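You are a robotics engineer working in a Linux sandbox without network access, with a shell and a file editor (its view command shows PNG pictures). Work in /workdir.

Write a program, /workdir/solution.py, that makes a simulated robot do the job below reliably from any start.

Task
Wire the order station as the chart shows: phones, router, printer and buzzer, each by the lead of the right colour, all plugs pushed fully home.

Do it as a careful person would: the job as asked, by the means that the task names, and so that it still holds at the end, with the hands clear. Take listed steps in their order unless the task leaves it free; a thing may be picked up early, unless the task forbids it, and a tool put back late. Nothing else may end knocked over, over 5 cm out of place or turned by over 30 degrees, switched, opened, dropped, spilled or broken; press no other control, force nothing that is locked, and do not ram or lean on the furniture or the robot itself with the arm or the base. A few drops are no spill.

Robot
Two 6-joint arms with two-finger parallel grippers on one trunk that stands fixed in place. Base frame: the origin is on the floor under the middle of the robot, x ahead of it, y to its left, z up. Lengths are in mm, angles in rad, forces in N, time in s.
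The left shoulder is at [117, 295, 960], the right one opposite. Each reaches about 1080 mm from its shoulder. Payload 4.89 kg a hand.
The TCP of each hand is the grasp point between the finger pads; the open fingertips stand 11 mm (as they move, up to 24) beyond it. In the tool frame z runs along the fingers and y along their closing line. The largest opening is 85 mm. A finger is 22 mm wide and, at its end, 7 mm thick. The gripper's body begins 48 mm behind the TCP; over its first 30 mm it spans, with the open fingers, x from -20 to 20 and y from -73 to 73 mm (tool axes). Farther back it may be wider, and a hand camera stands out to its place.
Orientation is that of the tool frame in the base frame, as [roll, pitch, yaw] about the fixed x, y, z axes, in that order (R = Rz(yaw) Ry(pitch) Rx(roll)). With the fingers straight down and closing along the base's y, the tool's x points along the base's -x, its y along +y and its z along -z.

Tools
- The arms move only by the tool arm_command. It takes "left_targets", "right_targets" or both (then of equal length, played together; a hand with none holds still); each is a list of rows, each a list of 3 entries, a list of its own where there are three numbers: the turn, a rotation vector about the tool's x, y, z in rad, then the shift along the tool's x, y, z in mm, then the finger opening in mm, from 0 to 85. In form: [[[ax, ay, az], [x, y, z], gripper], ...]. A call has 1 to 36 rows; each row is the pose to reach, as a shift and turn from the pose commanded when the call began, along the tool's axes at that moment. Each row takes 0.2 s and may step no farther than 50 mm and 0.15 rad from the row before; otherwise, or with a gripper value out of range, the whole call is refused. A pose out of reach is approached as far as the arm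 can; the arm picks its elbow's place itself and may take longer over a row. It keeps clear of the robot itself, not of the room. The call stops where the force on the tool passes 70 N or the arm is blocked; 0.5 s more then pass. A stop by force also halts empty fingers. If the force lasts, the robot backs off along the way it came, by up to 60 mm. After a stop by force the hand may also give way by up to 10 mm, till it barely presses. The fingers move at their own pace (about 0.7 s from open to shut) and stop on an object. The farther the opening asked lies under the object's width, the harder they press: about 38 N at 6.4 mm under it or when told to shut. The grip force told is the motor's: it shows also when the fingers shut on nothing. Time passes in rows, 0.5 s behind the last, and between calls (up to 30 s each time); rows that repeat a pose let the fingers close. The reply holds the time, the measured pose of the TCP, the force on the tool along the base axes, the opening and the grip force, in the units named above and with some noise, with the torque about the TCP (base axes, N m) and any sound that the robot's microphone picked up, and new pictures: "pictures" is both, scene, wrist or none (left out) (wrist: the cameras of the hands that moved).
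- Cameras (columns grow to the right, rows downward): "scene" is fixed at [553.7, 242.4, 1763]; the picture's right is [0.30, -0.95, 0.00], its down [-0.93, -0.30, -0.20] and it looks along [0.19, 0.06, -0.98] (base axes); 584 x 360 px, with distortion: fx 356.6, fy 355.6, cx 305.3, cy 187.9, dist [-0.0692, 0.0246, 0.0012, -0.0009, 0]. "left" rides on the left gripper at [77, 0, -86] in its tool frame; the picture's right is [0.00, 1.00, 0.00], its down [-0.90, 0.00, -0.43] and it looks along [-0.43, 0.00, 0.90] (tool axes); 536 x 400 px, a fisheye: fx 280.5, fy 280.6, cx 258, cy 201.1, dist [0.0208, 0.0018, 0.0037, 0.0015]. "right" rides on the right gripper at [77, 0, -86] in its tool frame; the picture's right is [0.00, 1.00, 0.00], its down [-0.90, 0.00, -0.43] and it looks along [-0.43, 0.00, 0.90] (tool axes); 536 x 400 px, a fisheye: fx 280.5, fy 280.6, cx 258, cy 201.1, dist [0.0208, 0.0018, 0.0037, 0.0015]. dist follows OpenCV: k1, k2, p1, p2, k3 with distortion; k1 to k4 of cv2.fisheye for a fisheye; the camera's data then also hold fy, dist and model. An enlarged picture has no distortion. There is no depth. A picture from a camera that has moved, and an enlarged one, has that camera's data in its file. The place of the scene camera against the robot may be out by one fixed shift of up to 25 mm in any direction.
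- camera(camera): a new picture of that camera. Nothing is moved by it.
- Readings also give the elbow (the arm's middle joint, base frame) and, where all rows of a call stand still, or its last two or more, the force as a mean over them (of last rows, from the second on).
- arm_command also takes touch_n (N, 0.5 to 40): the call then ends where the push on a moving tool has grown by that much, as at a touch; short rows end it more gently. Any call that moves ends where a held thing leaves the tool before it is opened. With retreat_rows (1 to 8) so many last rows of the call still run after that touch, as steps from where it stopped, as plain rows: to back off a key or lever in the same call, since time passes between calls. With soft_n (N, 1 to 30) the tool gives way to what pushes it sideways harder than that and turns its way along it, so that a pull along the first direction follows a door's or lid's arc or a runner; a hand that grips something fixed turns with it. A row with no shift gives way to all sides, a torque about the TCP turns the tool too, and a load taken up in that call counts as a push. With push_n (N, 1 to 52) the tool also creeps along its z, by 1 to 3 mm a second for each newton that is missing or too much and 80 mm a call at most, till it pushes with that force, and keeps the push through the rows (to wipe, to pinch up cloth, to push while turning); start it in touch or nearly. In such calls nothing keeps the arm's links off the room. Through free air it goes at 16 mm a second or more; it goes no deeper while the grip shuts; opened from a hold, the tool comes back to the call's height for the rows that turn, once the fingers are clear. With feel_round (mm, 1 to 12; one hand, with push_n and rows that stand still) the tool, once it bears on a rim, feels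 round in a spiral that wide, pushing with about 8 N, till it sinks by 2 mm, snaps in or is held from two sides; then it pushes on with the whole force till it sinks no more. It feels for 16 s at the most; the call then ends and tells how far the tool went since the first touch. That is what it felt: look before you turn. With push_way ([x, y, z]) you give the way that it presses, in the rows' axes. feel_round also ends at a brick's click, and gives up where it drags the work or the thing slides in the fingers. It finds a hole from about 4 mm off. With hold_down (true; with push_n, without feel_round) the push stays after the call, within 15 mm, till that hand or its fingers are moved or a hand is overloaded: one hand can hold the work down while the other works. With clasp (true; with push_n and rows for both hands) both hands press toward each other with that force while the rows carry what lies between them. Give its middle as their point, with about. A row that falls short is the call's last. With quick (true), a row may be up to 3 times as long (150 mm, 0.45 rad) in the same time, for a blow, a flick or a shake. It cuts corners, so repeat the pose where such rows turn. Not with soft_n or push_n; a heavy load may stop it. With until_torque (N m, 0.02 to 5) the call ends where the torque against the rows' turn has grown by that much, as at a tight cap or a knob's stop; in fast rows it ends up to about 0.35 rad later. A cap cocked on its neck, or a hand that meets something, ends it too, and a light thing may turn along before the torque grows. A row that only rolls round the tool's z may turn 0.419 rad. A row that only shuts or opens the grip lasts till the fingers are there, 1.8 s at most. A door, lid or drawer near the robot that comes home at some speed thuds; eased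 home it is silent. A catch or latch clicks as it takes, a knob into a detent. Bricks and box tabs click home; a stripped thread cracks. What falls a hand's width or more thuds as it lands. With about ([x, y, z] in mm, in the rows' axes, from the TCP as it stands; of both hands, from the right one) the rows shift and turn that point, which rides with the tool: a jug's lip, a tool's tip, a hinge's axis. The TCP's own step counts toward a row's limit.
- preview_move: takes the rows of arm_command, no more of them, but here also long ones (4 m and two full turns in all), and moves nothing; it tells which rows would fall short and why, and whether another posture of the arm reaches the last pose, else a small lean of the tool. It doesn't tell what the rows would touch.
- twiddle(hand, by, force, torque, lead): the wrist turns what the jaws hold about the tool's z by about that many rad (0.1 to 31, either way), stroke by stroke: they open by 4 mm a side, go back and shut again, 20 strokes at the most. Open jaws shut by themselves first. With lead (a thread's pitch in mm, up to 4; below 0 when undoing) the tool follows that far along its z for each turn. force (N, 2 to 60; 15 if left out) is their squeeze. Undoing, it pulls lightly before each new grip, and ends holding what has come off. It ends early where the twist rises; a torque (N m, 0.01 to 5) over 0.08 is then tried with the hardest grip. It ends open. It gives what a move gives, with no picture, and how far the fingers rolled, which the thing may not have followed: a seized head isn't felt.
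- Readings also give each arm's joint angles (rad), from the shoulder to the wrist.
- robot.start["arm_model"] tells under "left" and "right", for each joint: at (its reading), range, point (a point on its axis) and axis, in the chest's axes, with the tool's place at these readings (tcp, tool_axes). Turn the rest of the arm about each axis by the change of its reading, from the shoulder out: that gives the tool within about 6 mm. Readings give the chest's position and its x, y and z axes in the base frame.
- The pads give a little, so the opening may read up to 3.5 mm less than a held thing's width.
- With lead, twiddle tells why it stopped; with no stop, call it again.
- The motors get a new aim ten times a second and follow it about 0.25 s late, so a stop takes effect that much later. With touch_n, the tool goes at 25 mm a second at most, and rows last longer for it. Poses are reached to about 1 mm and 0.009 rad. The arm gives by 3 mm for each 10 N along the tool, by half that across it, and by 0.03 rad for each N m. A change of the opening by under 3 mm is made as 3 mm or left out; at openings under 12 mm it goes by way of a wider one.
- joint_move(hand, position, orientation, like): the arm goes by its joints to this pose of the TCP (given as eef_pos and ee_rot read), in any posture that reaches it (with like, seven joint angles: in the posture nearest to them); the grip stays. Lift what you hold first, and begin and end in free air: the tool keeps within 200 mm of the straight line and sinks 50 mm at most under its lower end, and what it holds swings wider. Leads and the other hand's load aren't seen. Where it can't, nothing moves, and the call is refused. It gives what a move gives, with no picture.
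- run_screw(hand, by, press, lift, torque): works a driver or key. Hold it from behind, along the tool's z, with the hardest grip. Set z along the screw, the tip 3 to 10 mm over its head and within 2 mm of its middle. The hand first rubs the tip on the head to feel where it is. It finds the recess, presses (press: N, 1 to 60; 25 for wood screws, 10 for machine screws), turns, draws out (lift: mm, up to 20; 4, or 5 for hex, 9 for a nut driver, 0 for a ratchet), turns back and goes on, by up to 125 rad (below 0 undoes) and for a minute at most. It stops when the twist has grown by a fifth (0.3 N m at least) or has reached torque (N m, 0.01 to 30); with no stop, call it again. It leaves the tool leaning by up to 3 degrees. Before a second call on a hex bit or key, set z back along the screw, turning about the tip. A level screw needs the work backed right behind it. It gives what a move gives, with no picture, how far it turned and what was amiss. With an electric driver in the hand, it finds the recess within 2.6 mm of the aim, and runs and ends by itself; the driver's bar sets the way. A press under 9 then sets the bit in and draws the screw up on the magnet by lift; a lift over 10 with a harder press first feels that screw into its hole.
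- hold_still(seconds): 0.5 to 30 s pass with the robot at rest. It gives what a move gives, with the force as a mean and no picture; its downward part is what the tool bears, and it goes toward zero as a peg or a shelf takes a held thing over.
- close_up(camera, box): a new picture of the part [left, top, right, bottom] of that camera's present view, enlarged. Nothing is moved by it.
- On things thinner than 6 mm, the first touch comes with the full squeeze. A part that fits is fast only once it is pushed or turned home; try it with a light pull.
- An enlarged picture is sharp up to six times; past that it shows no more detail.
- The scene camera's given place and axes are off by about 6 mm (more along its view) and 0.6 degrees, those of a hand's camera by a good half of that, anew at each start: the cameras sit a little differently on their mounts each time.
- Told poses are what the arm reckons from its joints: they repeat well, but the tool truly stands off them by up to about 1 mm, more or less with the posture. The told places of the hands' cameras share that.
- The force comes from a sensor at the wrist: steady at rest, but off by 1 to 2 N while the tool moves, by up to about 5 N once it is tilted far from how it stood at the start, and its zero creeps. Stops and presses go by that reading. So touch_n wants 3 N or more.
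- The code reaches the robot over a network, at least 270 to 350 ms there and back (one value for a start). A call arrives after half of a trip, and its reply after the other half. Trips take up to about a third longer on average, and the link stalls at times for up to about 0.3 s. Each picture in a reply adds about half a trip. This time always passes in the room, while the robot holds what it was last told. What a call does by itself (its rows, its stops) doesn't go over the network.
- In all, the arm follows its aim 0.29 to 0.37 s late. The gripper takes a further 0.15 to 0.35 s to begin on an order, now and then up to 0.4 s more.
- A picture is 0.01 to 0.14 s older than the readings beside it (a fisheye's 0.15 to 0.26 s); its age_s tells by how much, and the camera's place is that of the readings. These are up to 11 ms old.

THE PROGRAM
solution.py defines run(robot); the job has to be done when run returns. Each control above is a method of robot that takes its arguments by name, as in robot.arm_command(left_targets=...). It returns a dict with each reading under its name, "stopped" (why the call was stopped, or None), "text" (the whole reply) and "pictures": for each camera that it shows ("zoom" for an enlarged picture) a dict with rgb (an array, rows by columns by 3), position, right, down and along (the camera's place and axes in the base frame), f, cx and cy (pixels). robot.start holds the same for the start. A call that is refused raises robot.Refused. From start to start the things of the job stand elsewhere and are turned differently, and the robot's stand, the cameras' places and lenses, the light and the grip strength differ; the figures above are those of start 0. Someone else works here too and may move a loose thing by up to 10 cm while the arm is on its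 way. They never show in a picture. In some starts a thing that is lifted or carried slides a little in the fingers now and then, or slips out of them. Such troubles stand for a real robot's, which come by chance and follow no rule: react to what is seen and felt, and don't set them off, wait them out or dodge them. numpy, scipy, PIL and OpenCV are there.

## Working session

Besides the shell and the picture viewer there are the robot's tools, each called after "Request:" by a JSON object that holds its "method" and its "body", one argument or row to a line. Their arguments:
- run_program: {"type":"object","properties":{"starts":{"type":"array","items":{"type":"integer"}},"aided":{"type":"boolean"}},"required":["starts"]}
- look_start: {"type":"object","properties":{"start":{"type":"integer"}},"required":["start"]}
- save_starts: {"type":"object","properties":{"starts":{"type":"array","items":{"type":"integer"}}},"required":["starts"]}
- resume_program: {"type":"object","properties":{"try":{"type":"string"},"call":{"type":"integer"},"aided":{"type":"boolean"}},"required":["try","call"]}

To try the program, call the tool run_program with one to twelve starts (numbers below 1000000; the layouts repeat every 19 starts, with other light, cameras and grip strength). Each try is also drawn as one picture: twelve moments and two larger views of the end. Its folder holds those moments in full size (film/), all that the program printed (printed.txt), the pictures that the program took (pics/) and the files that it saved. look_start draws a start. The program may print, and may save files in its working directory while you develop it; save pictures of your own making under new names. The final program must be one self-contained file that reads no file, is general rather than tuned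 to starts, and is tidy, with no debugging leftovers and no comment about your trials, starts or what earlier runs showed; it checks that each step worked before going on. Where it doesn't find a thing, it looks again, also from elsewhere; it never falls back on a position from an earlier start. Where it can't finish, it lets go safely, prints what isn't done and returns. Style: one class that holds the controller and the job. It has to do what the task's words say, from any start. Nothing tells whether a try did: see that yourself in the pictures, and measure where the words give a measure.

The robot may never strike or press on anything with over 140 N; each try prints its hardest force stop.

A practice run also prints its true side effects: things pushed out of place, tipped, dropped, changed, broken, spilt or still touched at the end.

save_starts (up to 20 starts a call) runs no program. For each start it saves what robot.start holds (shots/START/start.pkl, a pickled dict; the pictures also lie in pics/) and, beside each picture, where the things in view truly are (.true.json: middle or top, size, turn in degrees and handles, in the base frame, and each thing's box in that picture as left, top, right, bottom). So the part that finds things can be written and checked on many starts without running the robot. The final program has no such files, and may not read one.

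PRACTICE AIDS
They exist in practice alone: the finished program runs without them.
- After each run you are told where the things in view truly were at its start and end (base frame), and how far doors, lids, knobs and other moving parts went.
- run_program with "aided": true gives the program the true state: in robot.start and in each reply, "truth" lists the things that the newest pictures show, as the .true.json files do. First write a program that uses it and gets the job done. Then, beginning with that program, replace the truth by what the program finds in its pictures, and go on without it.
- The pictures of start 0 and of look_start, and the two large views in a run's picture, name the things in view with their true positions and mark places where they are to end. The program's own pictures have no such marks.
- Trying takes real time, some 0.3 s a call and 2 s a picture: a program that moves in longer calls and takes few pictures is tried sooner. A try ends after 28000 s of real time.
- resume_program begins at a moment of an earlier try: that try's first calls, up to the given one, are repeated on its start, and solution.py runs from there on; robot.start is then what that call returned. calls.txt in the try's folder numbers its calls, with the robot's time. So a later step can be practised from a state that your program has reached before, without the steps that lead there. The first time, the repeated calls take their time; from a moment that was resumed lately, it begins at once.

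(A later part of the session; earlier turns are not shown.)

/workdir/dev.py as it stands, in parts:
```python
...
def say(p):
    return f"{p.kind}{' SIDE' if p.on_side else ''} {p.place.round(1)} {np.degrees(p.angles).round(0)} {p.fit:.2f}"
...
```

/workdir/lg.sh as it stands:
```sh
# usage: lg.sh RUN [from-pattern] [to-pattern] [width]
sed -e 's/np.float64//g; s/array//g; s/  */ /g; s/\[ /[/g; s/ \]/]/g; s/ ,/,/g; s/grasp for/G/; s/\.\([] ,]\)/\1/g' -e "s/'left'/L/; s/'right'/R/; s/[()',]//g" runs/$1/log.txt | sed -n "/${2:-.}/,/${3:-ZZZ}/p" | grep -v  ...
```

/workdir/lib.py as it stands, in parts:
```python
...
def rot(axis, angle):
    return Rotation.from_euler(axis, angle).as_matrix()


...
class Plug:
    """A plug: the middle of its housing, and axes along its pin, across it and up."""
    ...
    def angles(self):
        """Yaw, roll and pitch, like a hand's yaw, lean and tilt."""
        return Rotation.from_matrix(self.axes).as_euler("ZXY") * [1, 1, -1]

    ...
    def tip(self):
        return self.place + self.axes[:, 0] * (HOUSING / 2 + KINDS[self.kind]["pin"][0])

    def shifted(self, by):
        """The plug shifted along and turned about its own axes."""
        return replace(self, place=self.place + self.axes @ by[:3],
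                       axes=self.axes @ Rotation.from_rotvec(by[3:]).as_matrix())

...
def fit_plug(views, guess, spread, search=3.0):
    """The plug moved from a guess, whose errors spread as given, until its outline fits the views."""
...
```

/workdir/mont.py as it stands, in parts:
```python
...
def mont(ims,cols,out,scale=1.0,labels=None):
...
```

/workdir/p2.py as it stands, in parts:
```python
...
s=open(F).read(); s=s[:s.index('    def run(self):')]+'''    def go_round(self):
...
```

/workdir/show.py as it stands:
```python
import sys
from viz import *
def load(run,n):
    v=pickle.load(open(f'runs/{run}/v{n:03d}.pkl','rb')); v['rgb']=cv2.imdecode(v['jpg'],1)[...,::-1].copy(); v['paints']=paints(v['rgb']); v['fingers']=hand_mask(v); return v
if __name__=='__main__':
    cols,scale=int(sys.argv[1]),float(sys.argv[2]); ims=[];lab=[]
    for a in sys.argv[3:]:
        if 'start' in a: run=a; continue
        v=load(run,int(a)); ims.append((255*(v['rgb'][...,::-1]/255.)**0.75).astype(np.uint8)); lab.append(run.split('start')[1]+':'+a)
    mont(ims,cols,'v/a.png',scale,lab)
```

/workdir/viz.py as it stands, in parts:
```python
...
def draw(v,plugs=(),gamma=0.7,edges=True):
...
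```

```bash
cd /workdir; for s in 114 133 152 171; do echo == $s; python3 lg2.py 031_start$s 36 | grep -v "^[0-9]* \(yel\|gre\|shares\|bla\)" | cut -c1-200; done; echo == 128; python3 lg2.py 031_start128 58 | cut -c1-200; echo == 147;  python3 lg2.py 031_start147 50 | cut -c1-220
```

```text
== 114

47 pin usb-a(-77,6,5;104°.84) usb-c(-119,-26,4;97°.84) G0.24 G0.07 g OK
52 pin usb-a(-73,69,5;118°.80) G2.75 slide(6,0.1)>-108,74
54 pin usb-a(-69,76,5;109°.72) G2.78 G1.9 g OK
84 review router 12 V:1.2,-0.3/0.32
END [] 679.6 real 1280 cpu 73
== 133

41 pin usb-a(-76,6,5;106°.86) usb-c(-119,-26,4;97°.81) G1.09 G0.1 g OK
46 pin usb-a(-74,67,5;119°.79) G2.71 slide(6,0.1)>-109,66 z2.6
48 pin usb-a(-63,74,5;108°.75) G2.78 G2.37 g OK
78 review router 12 V:2.1,-0.5/0.34 pink phone:0.1,-2.9/0.5
80 sits pink phone usb-c [-14.1 142.9 39.3] [11. 1. 3.] 0.82 regrip
STOPPED pop [-48. 147. 35. 0. 0. 0.] unplugFalse
80 slack -3.1 [-91. 216. 55. 0. -0. 0.] [-0.8 -1.1 0.] None OK
85 review router 12 V:1.2,0.1/0.31
END [] 706.3 real 1389 cpu 64
== 152

41 pin usb-a(-76,5,5;107°.88) usb-c(-119,-27,4;97°.86) G1.09 G0.1 g OK
46 pin usb-a(-71,64,5;120°.81) G2.8 slide(6,0.1)>-106,74
48 pin usb-a(-105,77,5;116°.75) G5.97 push(-4,0.05)>-130,78
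STOPPED pop [-113. 81. 6. 0. -0. 0.]
52 review router 12 V:1.0,-0.5/0.3 pink phone:-7.0,-0.2/0.02
53 pin usb-a(-143,66,5;122°.87) usb-c(-32,136,5;39°.82) G5.9 slide(6,0.1)>-53,137
55 pin usb-c(-58,137,4;44°.88) usb-a(-143,65,5;120°.87) G0.7 G0.35 g OK
60 pin usb-a(-139,63,5;125°.90) G0.0 G0.0 g held0.78,[3,0,0],[0,0,0] OK
90 review router 12 V:1.3,-0.8/0.29
END [] 757.1 real 1458 cpu 76
== 171

41 pin usb-a(-76,5,5;105°.85) usb-c(-119,-26,4;98°.79) G1.09 G0.11 g OK
46 pin usb-a(-74,60,5;121°.69) G2.87 slide(6,0.1)>-109,66 z2.5
48 pin usb-a(-73,69,5;111°.74) G2.28 G0.48 g held0.72,[2,-1,0],[0,-1,0] OK
78 review buzzer BELL:0.6,-0.1/0.39 router 12 V:2.0,0.4/0.35 pink phone:-1.3,-2.5/0.61
80 sits pink phone usb-c [-15. 143.8 39.3] [8. -2. 1.] 0.88 regrip
STOPPED pop [-50. 146. 36. 0. -0. 0.] unplugFalse
80 slack -2.5 [-91. 216. 55. 0. 0. 0.] [0.5 -1.2 -0.4] None OK
85 review router 12 V:1.9,0.0/0.33
END [] 725.9 real 1411 cpu 73
== 128
 OK
59 yel usb-c(-150,317,5;87°.93) G0.24 G0.1 g OK
64 gre usb-c(-30,402,4;81°.91) usb-a(14,396,5;81°.90) G- slide(0,0.4)>-82,426
66 gre usb-c(-41,404,4;89°.92) usb-a(11,402,5;82°.90) G- slide(6,0.4)>-69,341
68 gre usb-a(-17,386,5;95°.92) usb-c(-41,403,4;89°.90) G- slide(6,0.4)>-67,326
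70 gre usb-a(-36,362,5;103°.86) usb-c(-53,389,4;86°.83) G13.27 GL12.6 GL4.83 g lay[-89 364]
73 gre usb-c(-54,389,4;84°.92) usb-a(-91,372,5;104°.91) G1.71 G0.33 g high OK
78 gre usb-c(-68,367,4;68°.91) G1.56 G0.24 g OK
85 review router 12 V:1.6,-0.3/0.34
END [] 726.0 real 1346 cpu 71
== 147
 OK
51 shares [charger 3 0 yellow phone 0 charger 2 0 green phone 0]
52 yel usb-c(-182,284,4;73°.92) usb-a(-140,272,5;73°.91) sec:usb-c(-182,284,4;73°.92) slide(6,0.1)>-153,319
54 yel usb-c(-158,310,5;71°.92) usb-a(-140,271,5;73°.90) G0.13 G0.0 g high held0.53,[-4,0,-1],[0,-1,-1] NO[-0.4] NO[1.6] NO[3.3] NO[2.6] NO[3.1] lay[-118 -22] seen:usb-a(-158,310,5;71°.00)
68 yel usb-c(-158,277,5;73°.94) usb-aS(-95,1,9;43°.66) G0.28 G0.1 g OK
73 yel usb-aS(-95,2,8;31°.62) GL0.0 GL0.0 g lay[-95 27]
82 yel usb-a(-89,31,5;11°.45) push(-4,0.05)>-92,51 z4.9
84 yel usb-aS(-95,55,9;21°.57) GL2.49 GL2.21 g lay[-91 34]
87 yel usb-aS(-82,68,8;20°.74) slide(6,0.1)>-72,83
89 yel usb-aS(-69,88,8;25°.68) slide(6,0.1)>-60,113
91 yel usb-aS(-57,119,8;41°.84) GL0.0 GL0.0 g lay[-34 95]
95 sits yellow phone usb-c [-12.7 238.2 39.1] [0. 1. 4.] 0.70 regrip
STOPPED pop [-47. 239. 34. -0. 0. 0.] unplugFalse hoist OK
99 yel usb-aS(-107,294,8;-56°.82) GL0.0 GL0.0 g lay[-93 282]
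102 yel usb-aS(-82,293,8;-31°.83) push(-4,0.05)>-88,272
104 yel usb-aS(-91,272,8;-43°.82) GL0.0 GL0.0 g lay[-91 272]
107 yel usb-aS(-85,277,8;-35°.83) slide(6,0.1)>-90,297
109 yel usb-aS(-86,310,8;-19°.85) slide(6,0.1)>-76,295
111 gre usb-a(14,397,5;81°.90) usb-c(-30,403,4;81°.90) G- slide(0,0.4)>-82,426
113 gre usb-c(-43,404,4;89°.92) usb-a(11,401,5;83°.88) G- slide(6,0.4)>-65,341
115 gre usb-a(-16,385,5;96°.92) usb-c(-43,404,4;90°.92) G- slide(6,0.4)>-66,325
117 gre usb-a(-33,362,5;107°.86) usb-c(-49,397,5;90°.86) G15.12 GL15.73 GL12.03 g lay[-101 354]
120 gre usb-c(-51,396,4;92°.92) usb-a(-102,368,5;120°.86) G1.58 G0.13 g high OK
125 gre usb-c(-68,380,4;82°.80) G1.15 G0.24 g OK
132 review 
133 yel usb-aS(-98,326,9;7°.84) GL0.12 GL0.12 g lay[-100 326]
137 sits yellow phone usb-c [-12.6 238.1 39.] [0. 2. 1.] 0.79 regrip
STOPPED pop [-48. 239. 35. -0. -0. 0.] unplugFalse hoist OK
140 yel usb-aS(-115,341,8;-24°.82) GL0.0 GL0.0 g lay[-103 331]
143 yel usb-aS(-100,339,8;-1°.83) push(-4,0.05)>-90,354 z5.4
145 yel usb-aS(-98,359,9;9°.77) GL0.0 GL0.0 g lay[-98 359]
148 yel usb-aS(-96,360,8;9°.84) cable39c0.6 p1.9
151 yel usb-aS(-67,359,8;7°.83) slide(6,0.1)>-83,368
153 yel usb-aS(-85,372,8;7°.86) GL0.36 GL0.36 g lay[-85 367]
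157 sits yellow phone usb-c [-12.4 238. 39.2] [0. 1. 3.] 0.73 regrip
STOPPED pop [-47. 238. 35. -0. -0. 0.] unplugFalse hoist OK
160 yel usb-aS(-158,383,8;-36°.85) GL0.73 GL0.0 g lay[-141 397]
163 yel usb-aS(-141,401,9;-26°.88) push(-4,0.25)>-142,381
165 yel usb-aS(-150,380,9;-22°.88) GL0.6 GL0.0 g lay[-152 379]
168 yel usb-aS(-149,382,8;-17°.86) cable39c0.5 p1.9
171 yel usb-aS(-113,354,8;22°.85) slide(6,0.1)>-104,369
173 yel usb-aS(-100,374,8;21°.85) GL0.36 GL0.36 g lay[-99 369]
177 sits yellow phone usb-c [-12.7 238.3 39.4] [0. 1. 3.] 0.84 regrip
STOPPED pop [-48. 238. 35. -0. -0. 0.] unplugFalse hoist OK
180 yel usb-aS(-146,377,8;-39°.85) GL0.72 GL0.0 g lay[-128 370]
185 review router 12 V:2.1,-0.4/0.36
186 yel usb-aS(-127,378,8;-25°.87) push(4,0.05)>-127,357
188 yel usb-aS(-136,358,8;-36°.84) GL0.72 GL0.0 g lay[-136 357]
191 yel usb-aS(-133,360,9;-29°.86) cable39c0.4 p1.6
194 yel usb-aS(-93,330,8;21°.86) slide(6,0.1)>-83,344
196 yel usb-aS(-80,346,8;18°.84) GL0.0 GL0.0 g lay[-81 346]
200 sits yellow phone usb-c [-12.6 238. 39.2] [0. 1. 3.] 0.62 regrip
STOPPED pop [-48. 238. 35. 0. -0. 0.] unplugFalse hoist OK
203 yel usb-a(-154,372,5;-143°.81) G0.83 G0.67 g high OK
210 review 
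END [] 1924.1 real 3624 cpu 141
```

```bash
cd /workdir && python3 show.py 6 0.58 031_start147 56 57 58 59 60 61 62 63 64 65 67 68 72 73 74 81 86 90 98 99 101 139 142 202 && sed -n '/\[54\]/,/\[75\]/p' runs/031_start147/log.txt | sed 's/np.float64//g' | cut -c1-190 | head -60
```

```text
[54]yellow 421 ['usb-c [-157.7  309.6    4.6] [71.  1.  1.] 0.92', 'usb-a [-140.2  271.4    5. ] [73. -1.  1.] 0.90']
[55]  seen usb-a [-140.4  271.7    4.6] [73. -1.  1.] 0.96
  grasp for charger 3 ((0.13), 'right', array([-141.1 ,  269.12,    2.91,    1.28,   -0.01,    0.22]), 0, 27.0)
[56]  hover usb-a [-141.2  272.     5. ] [73. -0. -1.] 0.94
  grasp for charger 3 ((0.0), 'right', array([-141.89,  269.6 ,    2.31,    1.28,   -0.  ,    0.18]), 0, 27.0)
  down False [ 0.5 -0.1  0.3] [ 0.5 -0.2  0.5]
  grip 16.6 17.0 32.4 [0.4 0.3 0.8]
  high [-95. 300. 320.] [-95.  92. 243.]
[57]  held usb-a [-91.6 -20.1  57. ] [ 0. -1. -1.] 0.53 moved [-4.  -0.3 -0.6] [ 0.2 -0.6 -1.2]
[58]  hole charger 3 [ 0.    0.06 -0.08]
  press 24 True False [-0.4  0.3 -3.4] [-2.  -0.3  0.7]
[59]  held usb-a [-44.4 -20.1  39.5] [0. 0. 0.] 0.50 moved [0.4 0.1 0.1] [ 0.  -0.   0.6]
  press 24 True False [ 1.6  0.  -1.1] [-2.8 -0.3  1.3]
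[60]  held usb-a [-42.4 -18.9  42.1] [-0.  1. -2.] 0.52 moved [1.7 0.9 0.2] [-0.1  0.4 -3.2]
  press 24 True False [ 3.3  0.6 -0.3] [-4.7 -0.7  1.3]
[61]  held usb-a [-44.2 -20.9  38.6] [0. 0. 0.] 0.50 moved [-0.4 -0.2 -0.1] [ 0.  -0.  -0.1]
  press 24 True False [ 2.6  0.4 -0.2] [-5.2 -1.6  0.2]
[62]  held usb-a [-43.7 -19.6  41.5] [-0.  1.  0.] 0.51 moved [ 0.4 -0.2  0. ] [ 0.   0.2 -0. ]
  press 24 True False [ 3.1 -0.5 -0.6] [-2.2  0.1  0.1]
[63]  held usb-a [-44.2 -18.9  39.9] [ 0. -0.  1.] 0.51 moved [ 0.1 -0.6  0. ] [ 0.  -0.5  0.3]
[64]  lay [-118.46  -21.66    4.05   -0.01    0.01    0.26]
[65]  seen usb-a [-157.7  309.6    5. ] [71.  0. -0.] 0.00
[66][67][68]yellow 520 ['usb-c [-158.3  277.3    4.6] [73. -0. -1.] 0.94', 'usb-a SIDE [-94.6   1.1   8.6] [43.  7.  1.] 0.66']
[69]  seen usb-c [-159.1  276.2    4.2] [73. -1.  1.] 0.96
  grasp for yellow phone ((0.28), 'right', array([-159.86,  273.58,    1.74,    1.27,   -0.02,    0.1 ]), 0, 23.0)
[70]  hover usb-c [-159.9  276.5    4.5] [73. -0. -1.] 0.98
  grasp for yellow phone ((0.1), 'right', array([-160.67,  274.01,    2.34,    1.27,   -0.  ,    0.18]), 0, 23.0)
  down False [-0.4  0.   0.3] [-0.  -0.4  0.2]
  grip 12.8 13.0 33.1 [-0.1 -0.2  0.7]
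[71]  held usb-c [-85.  237.8  57.3] [ 1. -0. -1.] 0.95 moved [0.  0.1 0. ] [ 0.2 -0.8 -0.5]
[72]  hole yellow phone [0.   0.45 0.18]
  press 24 True True [ 6.5 -0.3 -0.8] [-2.6  0.1  0.2]
  press 16 True False [ 6.6 -0.3 -0.8] [-4.2 -2.2  0.1]
[73]yellow 560 ['usb-a SIDE [-94.7   2.3   8.5] [31.  0.  1.] 0.62']
[74]  seen usb-a SIDE [-95.2   2.1   8.4] [31.  0.  1.] 0.91
  grasp for None ((0.0), 'right', array([-95.08,   2.18,   1.88,   0.54,   0.  ,   0.02]), 0, 20.0)
[75]  hover usb-a SIDE [-95.9   2.6   8.5] [31.  0. -0.] 0.96
```

View /workdir/v/a.png

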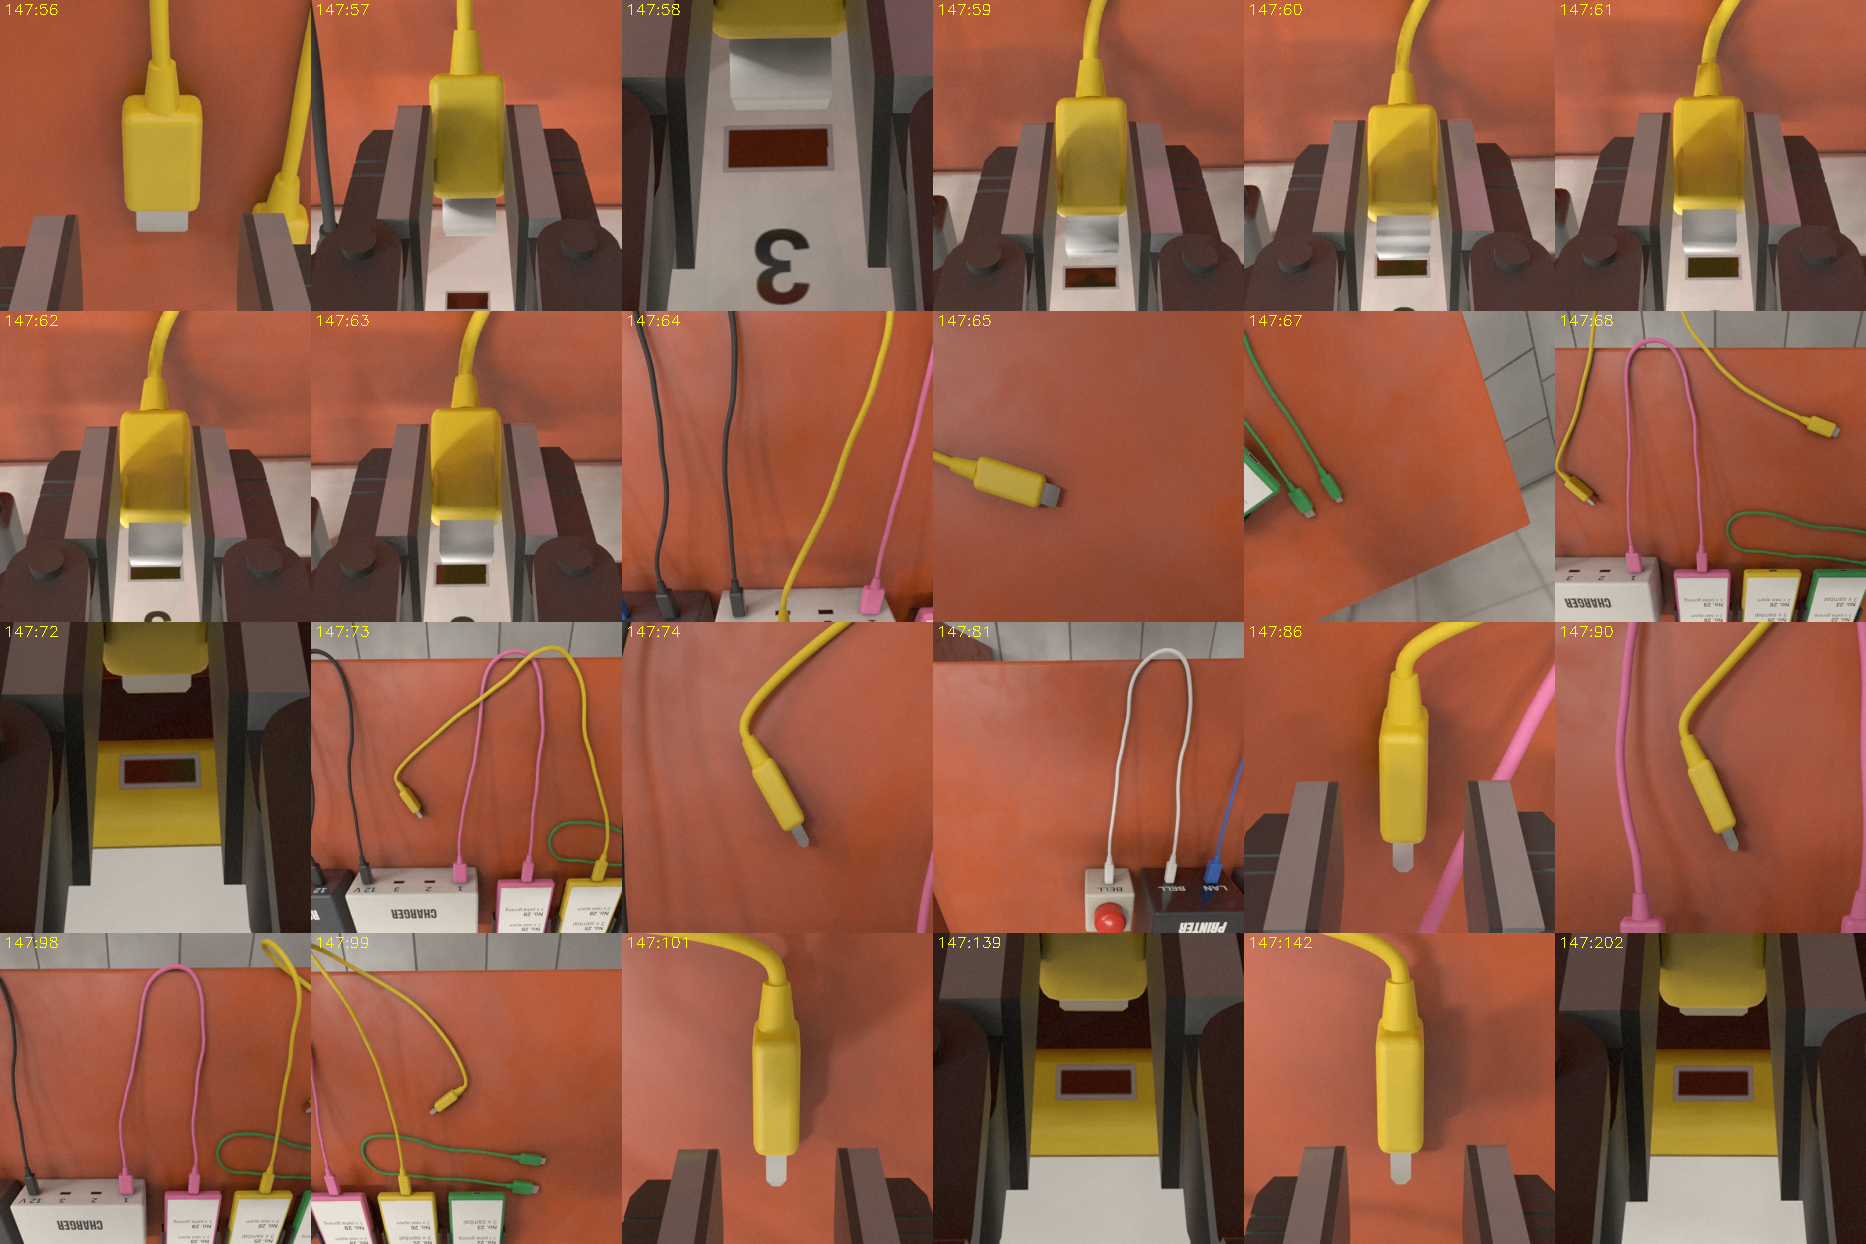

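```bash
cd /workdir && cat > t_p.py <<'E'
from show import *
import re,sys
def held_guess(run,n):
    t=open(f'runs/{run}/log.txt').read()
    m=re.search(r'\[%d\]\s+held (\S+) \[(.*?)\] \[(.*?)\] (\S+) moved \[(.*?)\] \[(.*?)\]'%n,t)
    f=lambda s:np.array(s.split(),float)
    place=f(m[2])-f(m[5]); a=np.radians(f(m[3])-f(m[6]))
    return m[1],place,rot('ZXY',a*[1,1,-1]),float(m[4])
if __name__=='__main__':
  ims=[]
  for n in (57,59,63):
    v=load('031_start147',n); k,pl,ax,f=held_guess('031_start147',n); g=Plug('yellow',k,pl,ax)
    print(n,say(g),f,v['pose'].round(2))
    best=[]
    for pitch in (-0.6,-0.4,-0.2,0,0.2,0.4,0.6):
        p=fit_plug([v],g.shifted(np.array([0,0,0,0,pitch,0])),(5,1,3,0.15,0.2,0.008),5.0)
        print('  ',pitch,say(p),p.tip.round(1)); best.append(p)
    ims.append(draw(v,[best[3]])); ims.append(draw(v,[max(best,key=lambda p:p.fit)]))
  mont(ims,4,'v/a.png',0.85,[str(i) for i in range(len(ims))])
E
python3 t_p.py
```

```text
57 yellow usb-a [-87.6 -19.8  57.6] [-0.2 -0.4  0.2] fit 0.00 0.53 [-89.95 -19.81  55.3    0.    -0.     0.21]
   -0.6 yellow usb-a [-84.9 -20.2  48.2] [-0.8 -1.6 39.9] fit 0.74 [-67.2 -20.   62.9]
   -0.4 yellow usb-a [-85.8 -20.2  49.8] [ 0.3 -0.2 18.9] fit 0.76 [-64.  -20.   57.2]
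   -0.2 yellow usb-a [-86.1 -20.2  50.2] [ 0.1 -0.6 17.1] fit 0.74 [-64.2 -20.1  56.9]
   0 yellow usb-a [-86.3 -20.2  50.4] [-0.  -1.1 16.3] fit 0.73 [-64.2 -20.1  56.8]
   0.2 yellow usb-a [-89.2 -19.9  57. ] [ -0.1  -0.8 -11.3] fit 0.46 [-66.6 -20.   52.5]
   0.4 yellow usb-a [-89.7 -19.9  57.7] [ -0.1  -0.8 -13.1] fit 0.44 [-67.3 -20.   52.5]
   0.6 yellow usb-a [-86.1 -19.7  58.5] [  0.1  -0.8 -28.7] fit 0.62 [-65.9 -19.9  47.4]
59 yellow usb-a [-44.8 -20.2  39.4] [-0.   0.  -0.6] fit 0.00 0.5 [-43.12 -19.89  37.76   0.     0.01   0.22]
   -0.6 yellow usb-a [-41.3 -20.1  37.1] [ 4.1  3.6 64.6] fit 0.60 [-31.4 -20.7  57.9]
   -0.4 yellow usb-a [-40.6 -20.1  36.4] [ 3.1  3.4 62. ] fit 0.59 [-29.8 -20.8  56.7]
   -0.2 yellow usb-a [-42.7 -20.1  37.6] [0.2 0.3 4.5] fit 0.52 [-19.8 -20.1  39.4]
   0 yellow usb-a [-43.1 -20.2  37.9] [0.1 0.3 4. ] fit 0.52 [-20.1 -20.2  39.6]
   0.2 yellow usb-a [-42.6 -19.7  38. ] [-0.  -0.1  1.5] fit 0.46 [-19.6 -19.7  38.6]
   0.4 yellow usb-a [-44.3 -19.6  39.9] [-0.1  0.  -2. ] fit 0.47 [-21.3 -19.7  39.1]
   0.6 yellow usb-a [-41.8 -19.8  42.4] [  0.   -0.  -23.2] fit 0.63 [-20.7 -19.8  33.3]
63 yellow usb-a [-44.3 -18.3  39.9] [-0.   0.5  0.7] fit 0.00 0.51 [-44.69 -18.63  37.98  -0.     0.01   0.27]
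   -0.6 yellow usb-a [-40.6 -17.7  38.4] [-4.9 -3.  72.3] fit 0.49 [-33.5 -17.2  60.3]
   -0.4 yellow usb-a [-39.8 -17.7  38. ] [-3.8 -3.4 64.3] fit 0.35 [-29.8 -17.2  58.7]
   -0.2 yellow usb-a [-43.7 -19.   39.5] [-0.1 -0.3  1.3] fit 0.52 [-20.7 -19.   40. ]
   0 yellow usb-a [-44.2 -19.   39.9] [-0.  -0.4  0.7] fit 0.52 [-21.3 -19.   40.2]
   0.2 yellow usb-a [-44.6 -18.9  40.3] [ 0.1 -0.2  0.1] fit 0.50 [-21.6 -18.9  40.3]
   0.4 yellow usb-a [-45.6 -18.9  41.1] [ 0.2 -0.1 -0.8] fit 0.49 [-22.6 -18.8  40.8]
   0.6 yellow usb-a [-46.3 -17.7  41.7] [-0.   0.6 -1.7] fit 0.46 [-23.3 -17.7  41.1]
```

View /workdir/v/a.png

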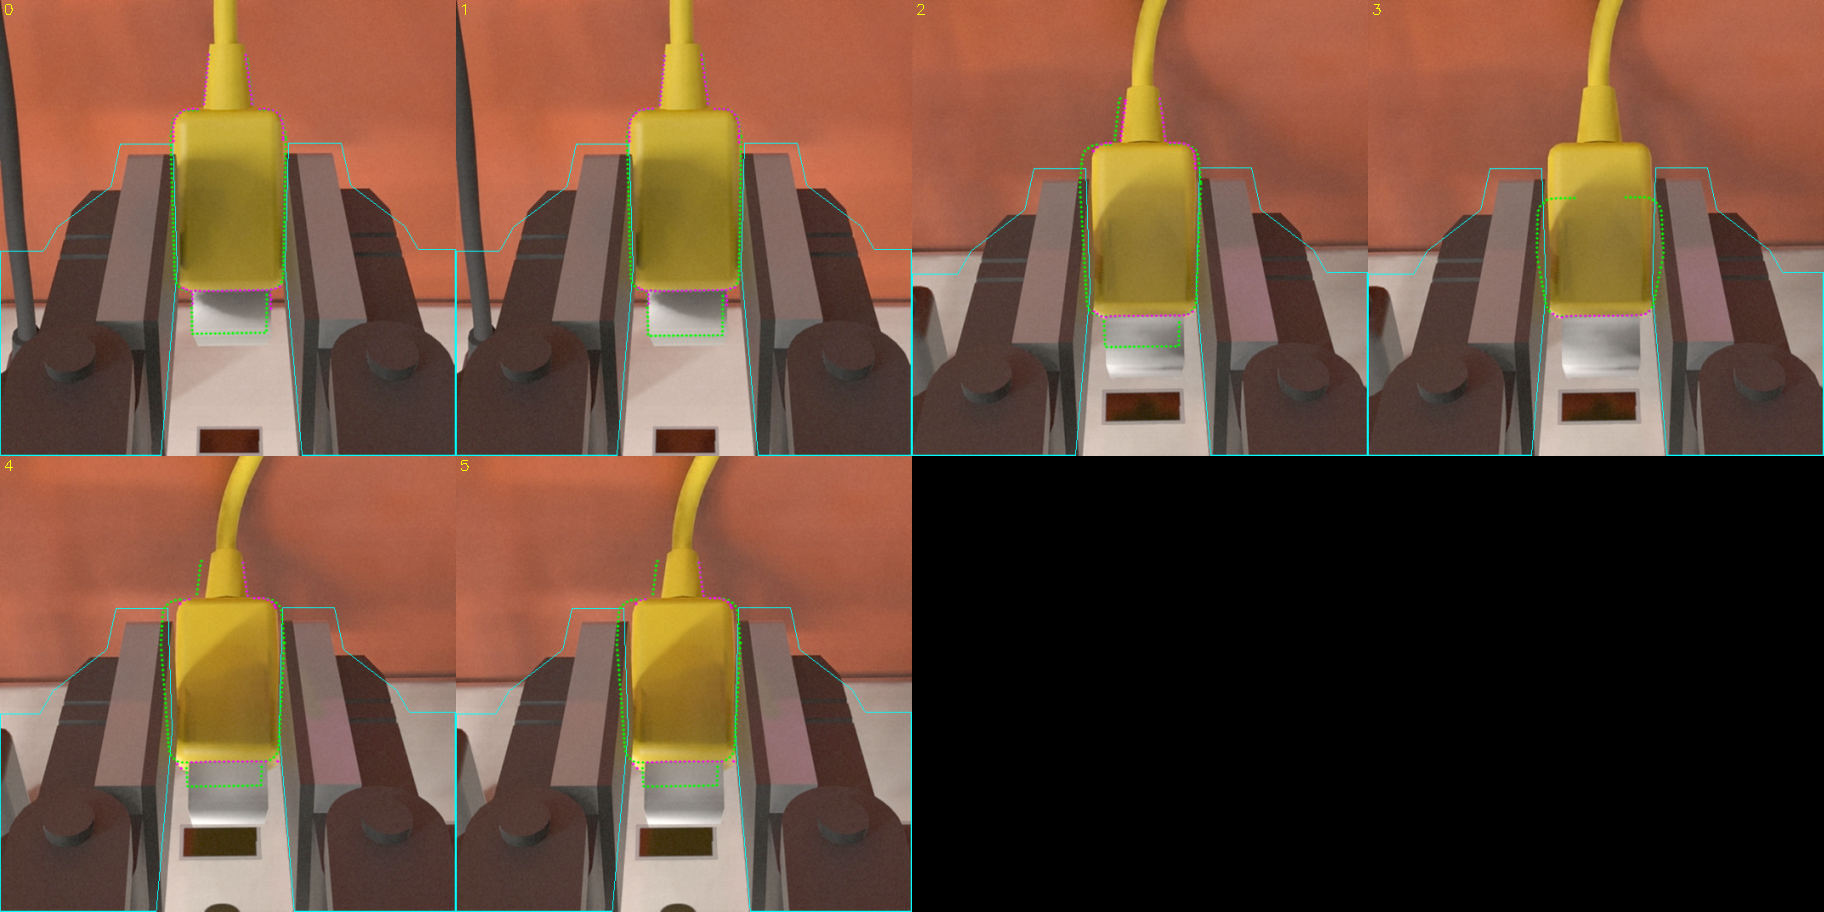

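```bash
cd /workdir && cat > t_p2.py <<'E'
from t_p import *
import glob,multiprocessing as mp
def one(a):
    run,n,col=a
    v=load(run,n); k,pl,ax,f=held_guess(run,n); g=Plug(col,k,pl,ax)
    p0=fit_plug([v],g,(2,1,0.6,0.12,0.03,0.008))
    ps=[fit_plug([v],g.shifted(np.array([0,0,0,0,pitch,0])),(5,1,3,0.15,0.2,0.008),5.0) for pitch in (-0.5,0,0.5)]
    return run,n,col,k,p0.fit,(p0.place-g.place),[(p.fit,p.place-g.place,np.degrees(p.angles[2]-g.angles[2])) for p in ps]
if __name__=='__main__':
    jobs=[]
    for d in sorted(glob.glob('runs/028_*')+glob.glob('runs/031_*')+glob.glob('runs/023_*')):
        run=d.split('/')[1]; col=None
        for l in open(d+'/log.txt'):
            m=re.match(r'(?:\[\d+\])*(white|blue|black|pink|yellow|green) \d',l)
            if m: col=m[1]
            if 'sits' in l or 'weave' in l or 'over ' in l[:12]: col=None
            m=re.search(r'\[(\d+)\]\s+held (\S+) \[',l)
            if m and col: jobs.append((run,int(m[1]),col))
    print(len(jobs),mp.cpu_count())
    with mp.Pool(4) as pool: R=pool.map(one,jobs)
    pickle.dump(R,open('held.pkl','wb'))
E
OMP_NUM_THREADS=1 timeout 560 python3 t_p2.py; python3 - <<'E'
import pickle,numpy as np
np.set_printoptions(suppress=True,precision=1,linewidth=200)
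R=pickle.load(open('/workdir/held.pkl','rb'))
for c in 'white blue black pink yellow green'.split():
    f=np.array([r[4] for r in R if r[2]==c]); print(c,len(f),np.percentile(f,[0,5,25,50,90]).round(2).tolist())
for r in sorted(R,key=lambda r:r[4]-max(p[0] for p in r[6]))[:32]:
    b=max(r[6],key=lambda p:p[0]); print(r[0],r[1],r[2],r[3],round(r[4],2),r[5],'->',round(b[0],2),b[1],round(b[2]))
E
```

```text
74 2Traceback (most recent call last):
  File "<stdin>", line 5, in <module>
    return _quantile_unchecked(
        a, q, axis, out, overwrite_input, method, keepdims, weights)
    return _ureduce(a,
                    func=_quantile_ureduce_func,
    ...<5 lines>...
                    overwrite_input=overwrite_input,
                    method=method)
    r = func(a, **kwargs)
    result = _quantile(arr,
                       quantiles=q,
    ...<2 lines>...
                       out=out,
                       weights=wgt)
    slices_having_nans = np.isnan(arr[-1, ...])
                                  ~~~^^^^^^^^^
IndexError: index -1 is out of bounds for axis 0 with size 0
```

```bash
cd /workdir && sed -i "s/or 'over ' in l\[:12\]/or ' over ' in l[:12]/; s/mp.Pool(4)/mp.Pool(2)/" t_p2.py && OMP_NUM_THREADS=1 timeout 560 python3 t_p2.py; cat > t_p3.py <<'E'
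import pickle,numpy as np
np.set_printoptions(suppress=True,precision=1,linewidth=200)
R=pickle.load(open('/workdir/held.pkl','rb'))
for c in 'white blue black pink yellow green'.split():
    f=np.array([r[4] for r in R if r[2]==c]); print(c,len(f),np.percentile(f,[0,5,25,50,90]).round(2).tolist())
for r in sorted(R,key=lambda r:r[4]-max(p[0] for p in r[6]))[:32]:
    b=max(r[6],key=lambda p:p[0]); print(r[0],r[1],r[2],r[3],round(r[4],2),r[5],'->',round(b[0],2),b[1],round(b[2]))
E
python3 t_p3.py; grep -c "press 24 True False" runs/02[38]_*/log.txt runs/031_*/log.txt | grep -v ":0"
```

```text
449 2
white 66 [0.38, 0.49, 0.72, 0.82, 0.89]
blue 60 [0.64, 0.7, 0.73, 0.77, 0.92]
black 63 [0.08, 0.47, 0.65, 0.74, 0.92]
pink 65 [0.61, 0.7, 0.78, 0.82, 0.95]
yellow 76 [0.25, 0.51, 0.75, 0.78, 0.94]
green 119 [0.17, 0.44, 0.77, 0.82, 0.98]
023_start107 108 green usb-c 0.35 [1.3 0.4 0.2] -> 0.76 [-3.5 -1.1 -1.3] -15
023_start88 369 green usb-a 0.17 [ 0.3  1.2 -0.1] -> 0.57 [-1.7  0.2 -0.9] -35
023_start107 134 green usb-c 0.44 [-0.   0.5 -0. ] -> 0.82 [-1.2 -0.1 -1.8] -13
023_start107 133 green usb-c 0.46 [ 0.1 -0.1  0. ] -> 0.78 [-1.2 -0.5 -1.7] -12
023_start107 135 green usb-c 0.41 [ 1.8 -0.4  0.3] -> 0.71 [-2.1 -0.8 -4.9] -22
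023_start88 154 yellow usb-c 0.25 [-3.2  1.2 -0.3] -> 0.49 [0.4 1.1 0.9] 27
031_start147 57 yellow usb-a 0.51 [-4.  -0.5 -0.6] -> 0.74 [ 2.9 -0.4 -9.6] 39
028_start78 38 black barrel 0.08 [-0.3 -0.7 -0. ] -> 0.29 [-2.4  1.  -0.3] -24
023_start107 104 green usb-c 0.49 [3.5 1.  0.2] -> 0.66 [4.2 0.8 0.9] 9
023_start107 132 green usb-c 0.51 [-0.7  0.1 -0.1] -> 0.68 [ 1.1 -0.1  0.3] 22
028_start77 36 black barrel 0.35 [ 2.1 -1.4  0.1] -> 0.51 [-0.3 -1.   2.7] -5
028_start87 14 white jack 0.48 [ 0.4 -1.3  0.2] -> 0.61 [ 2.1 -1.2  4. ] 27
023_start107 107 green usb-c 0.45 [1.3 0.3 0.4] -> 0.55 [ 0.5  0.3 -0.6] 16
023_start107 109 green usb-c 0.45 [0.8 0.3 0.2] -> 0.54 [-1.7 -0.7 -4. ] -20
023_start93 34 black barrel 0.67 [ 0.4 -0.8  0.2] -> 0.76 [ 0.7 -0.7 -0. ] 2
023_start76 74 green usb-c 0.71 [ 2.1 -1.7  0.2] -> 0.8 [ 4.9 -1.6 -2.5] 5
031_start147 59 yellow usb-a 0.5 [0.6 0.7 0.1] -> 0.58 [ 3.8  0.1 -2.6] 64
023_start80 18 white jack 0.53 [-0.4  0.1  0. ] -> 0.61 [1.2 0.2 3.1] 20
023_start107 136 green usb-c 0.46 [-1.2 -0.2  0.1] -> 0.54 [ 4.4 -1.1 -1. ] -28
023_start88 96 green usb-c 0.87 [1.6 0.8 0.4] -> 0.95 [-0.8  0.9  2.6] -2
028_start83 27 blue lan 0.73 [ 3.  -1.7  0.8] -> 0.8 [ 5.  -1.5 -1.2] 9
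028_start87 34 black barrel 0.55 [ 0.6 -1.4  0.1] -> 0.63 [-1.3 -1.2  1.9] -2
023_start88 362 green usb-c 0.71 [2.  0.1 0.3] -> 0.79 [1.6 0.3 0.6] 0
023_start80 17 white jack 0.53 [ 0.5 -0.2  0.1] -> 0.6 [ 1.1 -0.1  0.5] 5
031_start133 34 black barrel 0.65 [ 0.5 -1.4 -0.1] -> 0.72 [-1.4 -1.3  2.3] -5
031_start133 51 pink usb-a 0.74 [ 0.1 -1.3  0.1] -> 0.8 [-2.  -1.2  2.5] -4
028_start78 64 yellow usb-c 0.81 [ 1.1 -1.6  0.2] -> 0.87 [-0.1 -1.7  1.5] -2
028_start82 76 green usb-a 0.74 [-4.1  0.3 -0.3] -> 0.8 [-2.6  0.3 -2.1] 6
023_start88 413 yellow usb-a 0.72 [0.8 0.5 1. ] -> 0.78 [0.5 0.5 1.3] 6
023_start93 62 green usb-a 0.61 [ 3.7 -0.8  0.3] -> 0.67 [ 2.9 -0.9  1.4] -3
028_start81 16 white jack 0.63 [ 0.8 -0.9  0.1] -> 0.69 [ 0.8 -0.9  0.2] 0
023_start84 46 black barrel 0.78 [ 0.3 -1.1 -0. ] -> 0.84 [ 1.5 -0.9 -1.2] 2
runs/023_start107/log.txt:10
runs/023_start80/log.txt:3
runs/023_start85/log.txt:2
runs/023_start88/log.txt:11
runs/028_start77/log.txt:1
runs/028_start82/log.txt:5
runs/031_start147/log.txt:5
```

```bash
cd /workdir && for r in 023_start80 023_start85 028_start77 028_start82; do echo == $r; python3 lg2.py $r | grep -A3 " NO" | cut -c1-260; done; for r in runs/028_*; do grep -h "^END\|\]END" $r/log.txt | cut -c1-40; done | tr '\n' ' '; python3 show.py 6 0.58 028_start82 75 76 77 78 79 82 023_start80 13 14 15 16 17 18 028_start77 35 36 37 38 028_start78 37 38
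```

```text
== 023_start80
11 whi jack(-133,-270,5;80°.93) jack(-177,-262,5;80°.92) G0.86 G0.72 g held0.44,[0,1,0],[0,0,-1] NO[9.7] NO[9.3] NO[8.4] OK
19 whi jack(-178,-262,5;72°.90) blue:lan(-43,-292,6;67°.85) slide(6,0.1)>-73,-212
22 whi jack(-177,-262,5;72°.91) G0.0 G0.02 g OK
27 blu lan(-56,-257,6;70°.85) lan(-84,-276,6;68°.84) G15.58 push(-4,0.05)>-99,-266
== 023_start85
22 whi jack(-191,-205,5;76°.91) G0.0 G0.01 g NO[9.7] NO[9.7] OK
29 blu lan(-101,-277,6;83°.70) lanS(-83,-267,7;96°.59) G8.02 slide(6,0.1)>-116,-266
31 blu lan(-104,-271,6;82°.81) lan(-82,-267,6;94°.80) G7.55 GL7.2 GL6.06 g lay[-127 -253]
34 blu lan(-76,-255,6;68°.83) lan(-110,-233,6;39°.81) G0.72 G0.59 g OK
== 028_start77
82 sits charger 1 usb-a [-15.7 62. 40.7] [-6. 1. -2.] 0.93 regrip NO[9.8]
85 review buzzer BELL:1.2,-0.9/0.35 router 12 V:1.6,-0.1/0.36
END [] 705.7 real 1482 cpu 62
== 028_start82
73 gre usb-a(-58,359,5;130°.70) usb-c(-60,335,4;117°.68) G2.84 G2.85 g high held0.76,[-4,0,0],[0,1,2] NO[7.4] NO[7.1] NO[7.7] NO[7.4] NO[8.] lay[-158 -6] seen:usb-a(-59,332,5;-61°.03)
87 gre usb-a(-163,-5,5;-35°.84) usb-c(-77,343,4;67°.83) G0.79 G0.24 g OK
92 gre usb-a(-169,9,5;-48°.82) G0.01 G0.0 g OK
99 review router 12 V:2.7,-0.5/0.37
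END [] 686.3 real 1506 cpu 59 END [] 774.2 real 1751 cpu 81 END [] 658.4 real 1417 cpu 79 END [] 705.7 real 1482 cpu 62 END [] 617.2 real 1322 cpu 54 END [] 689.4 real 1513 cpu 58 END [] 800.3 real 1832 cpu 65 END [] 644.0 real 1379 cpu 54 END [] 619.9 real 1377 cpu 60 END [] 604.7 real 1352 cpu 50 END [] 683.8 real 1555 cpu 63 END [] 730.8 real 1579 cpu 62 
```

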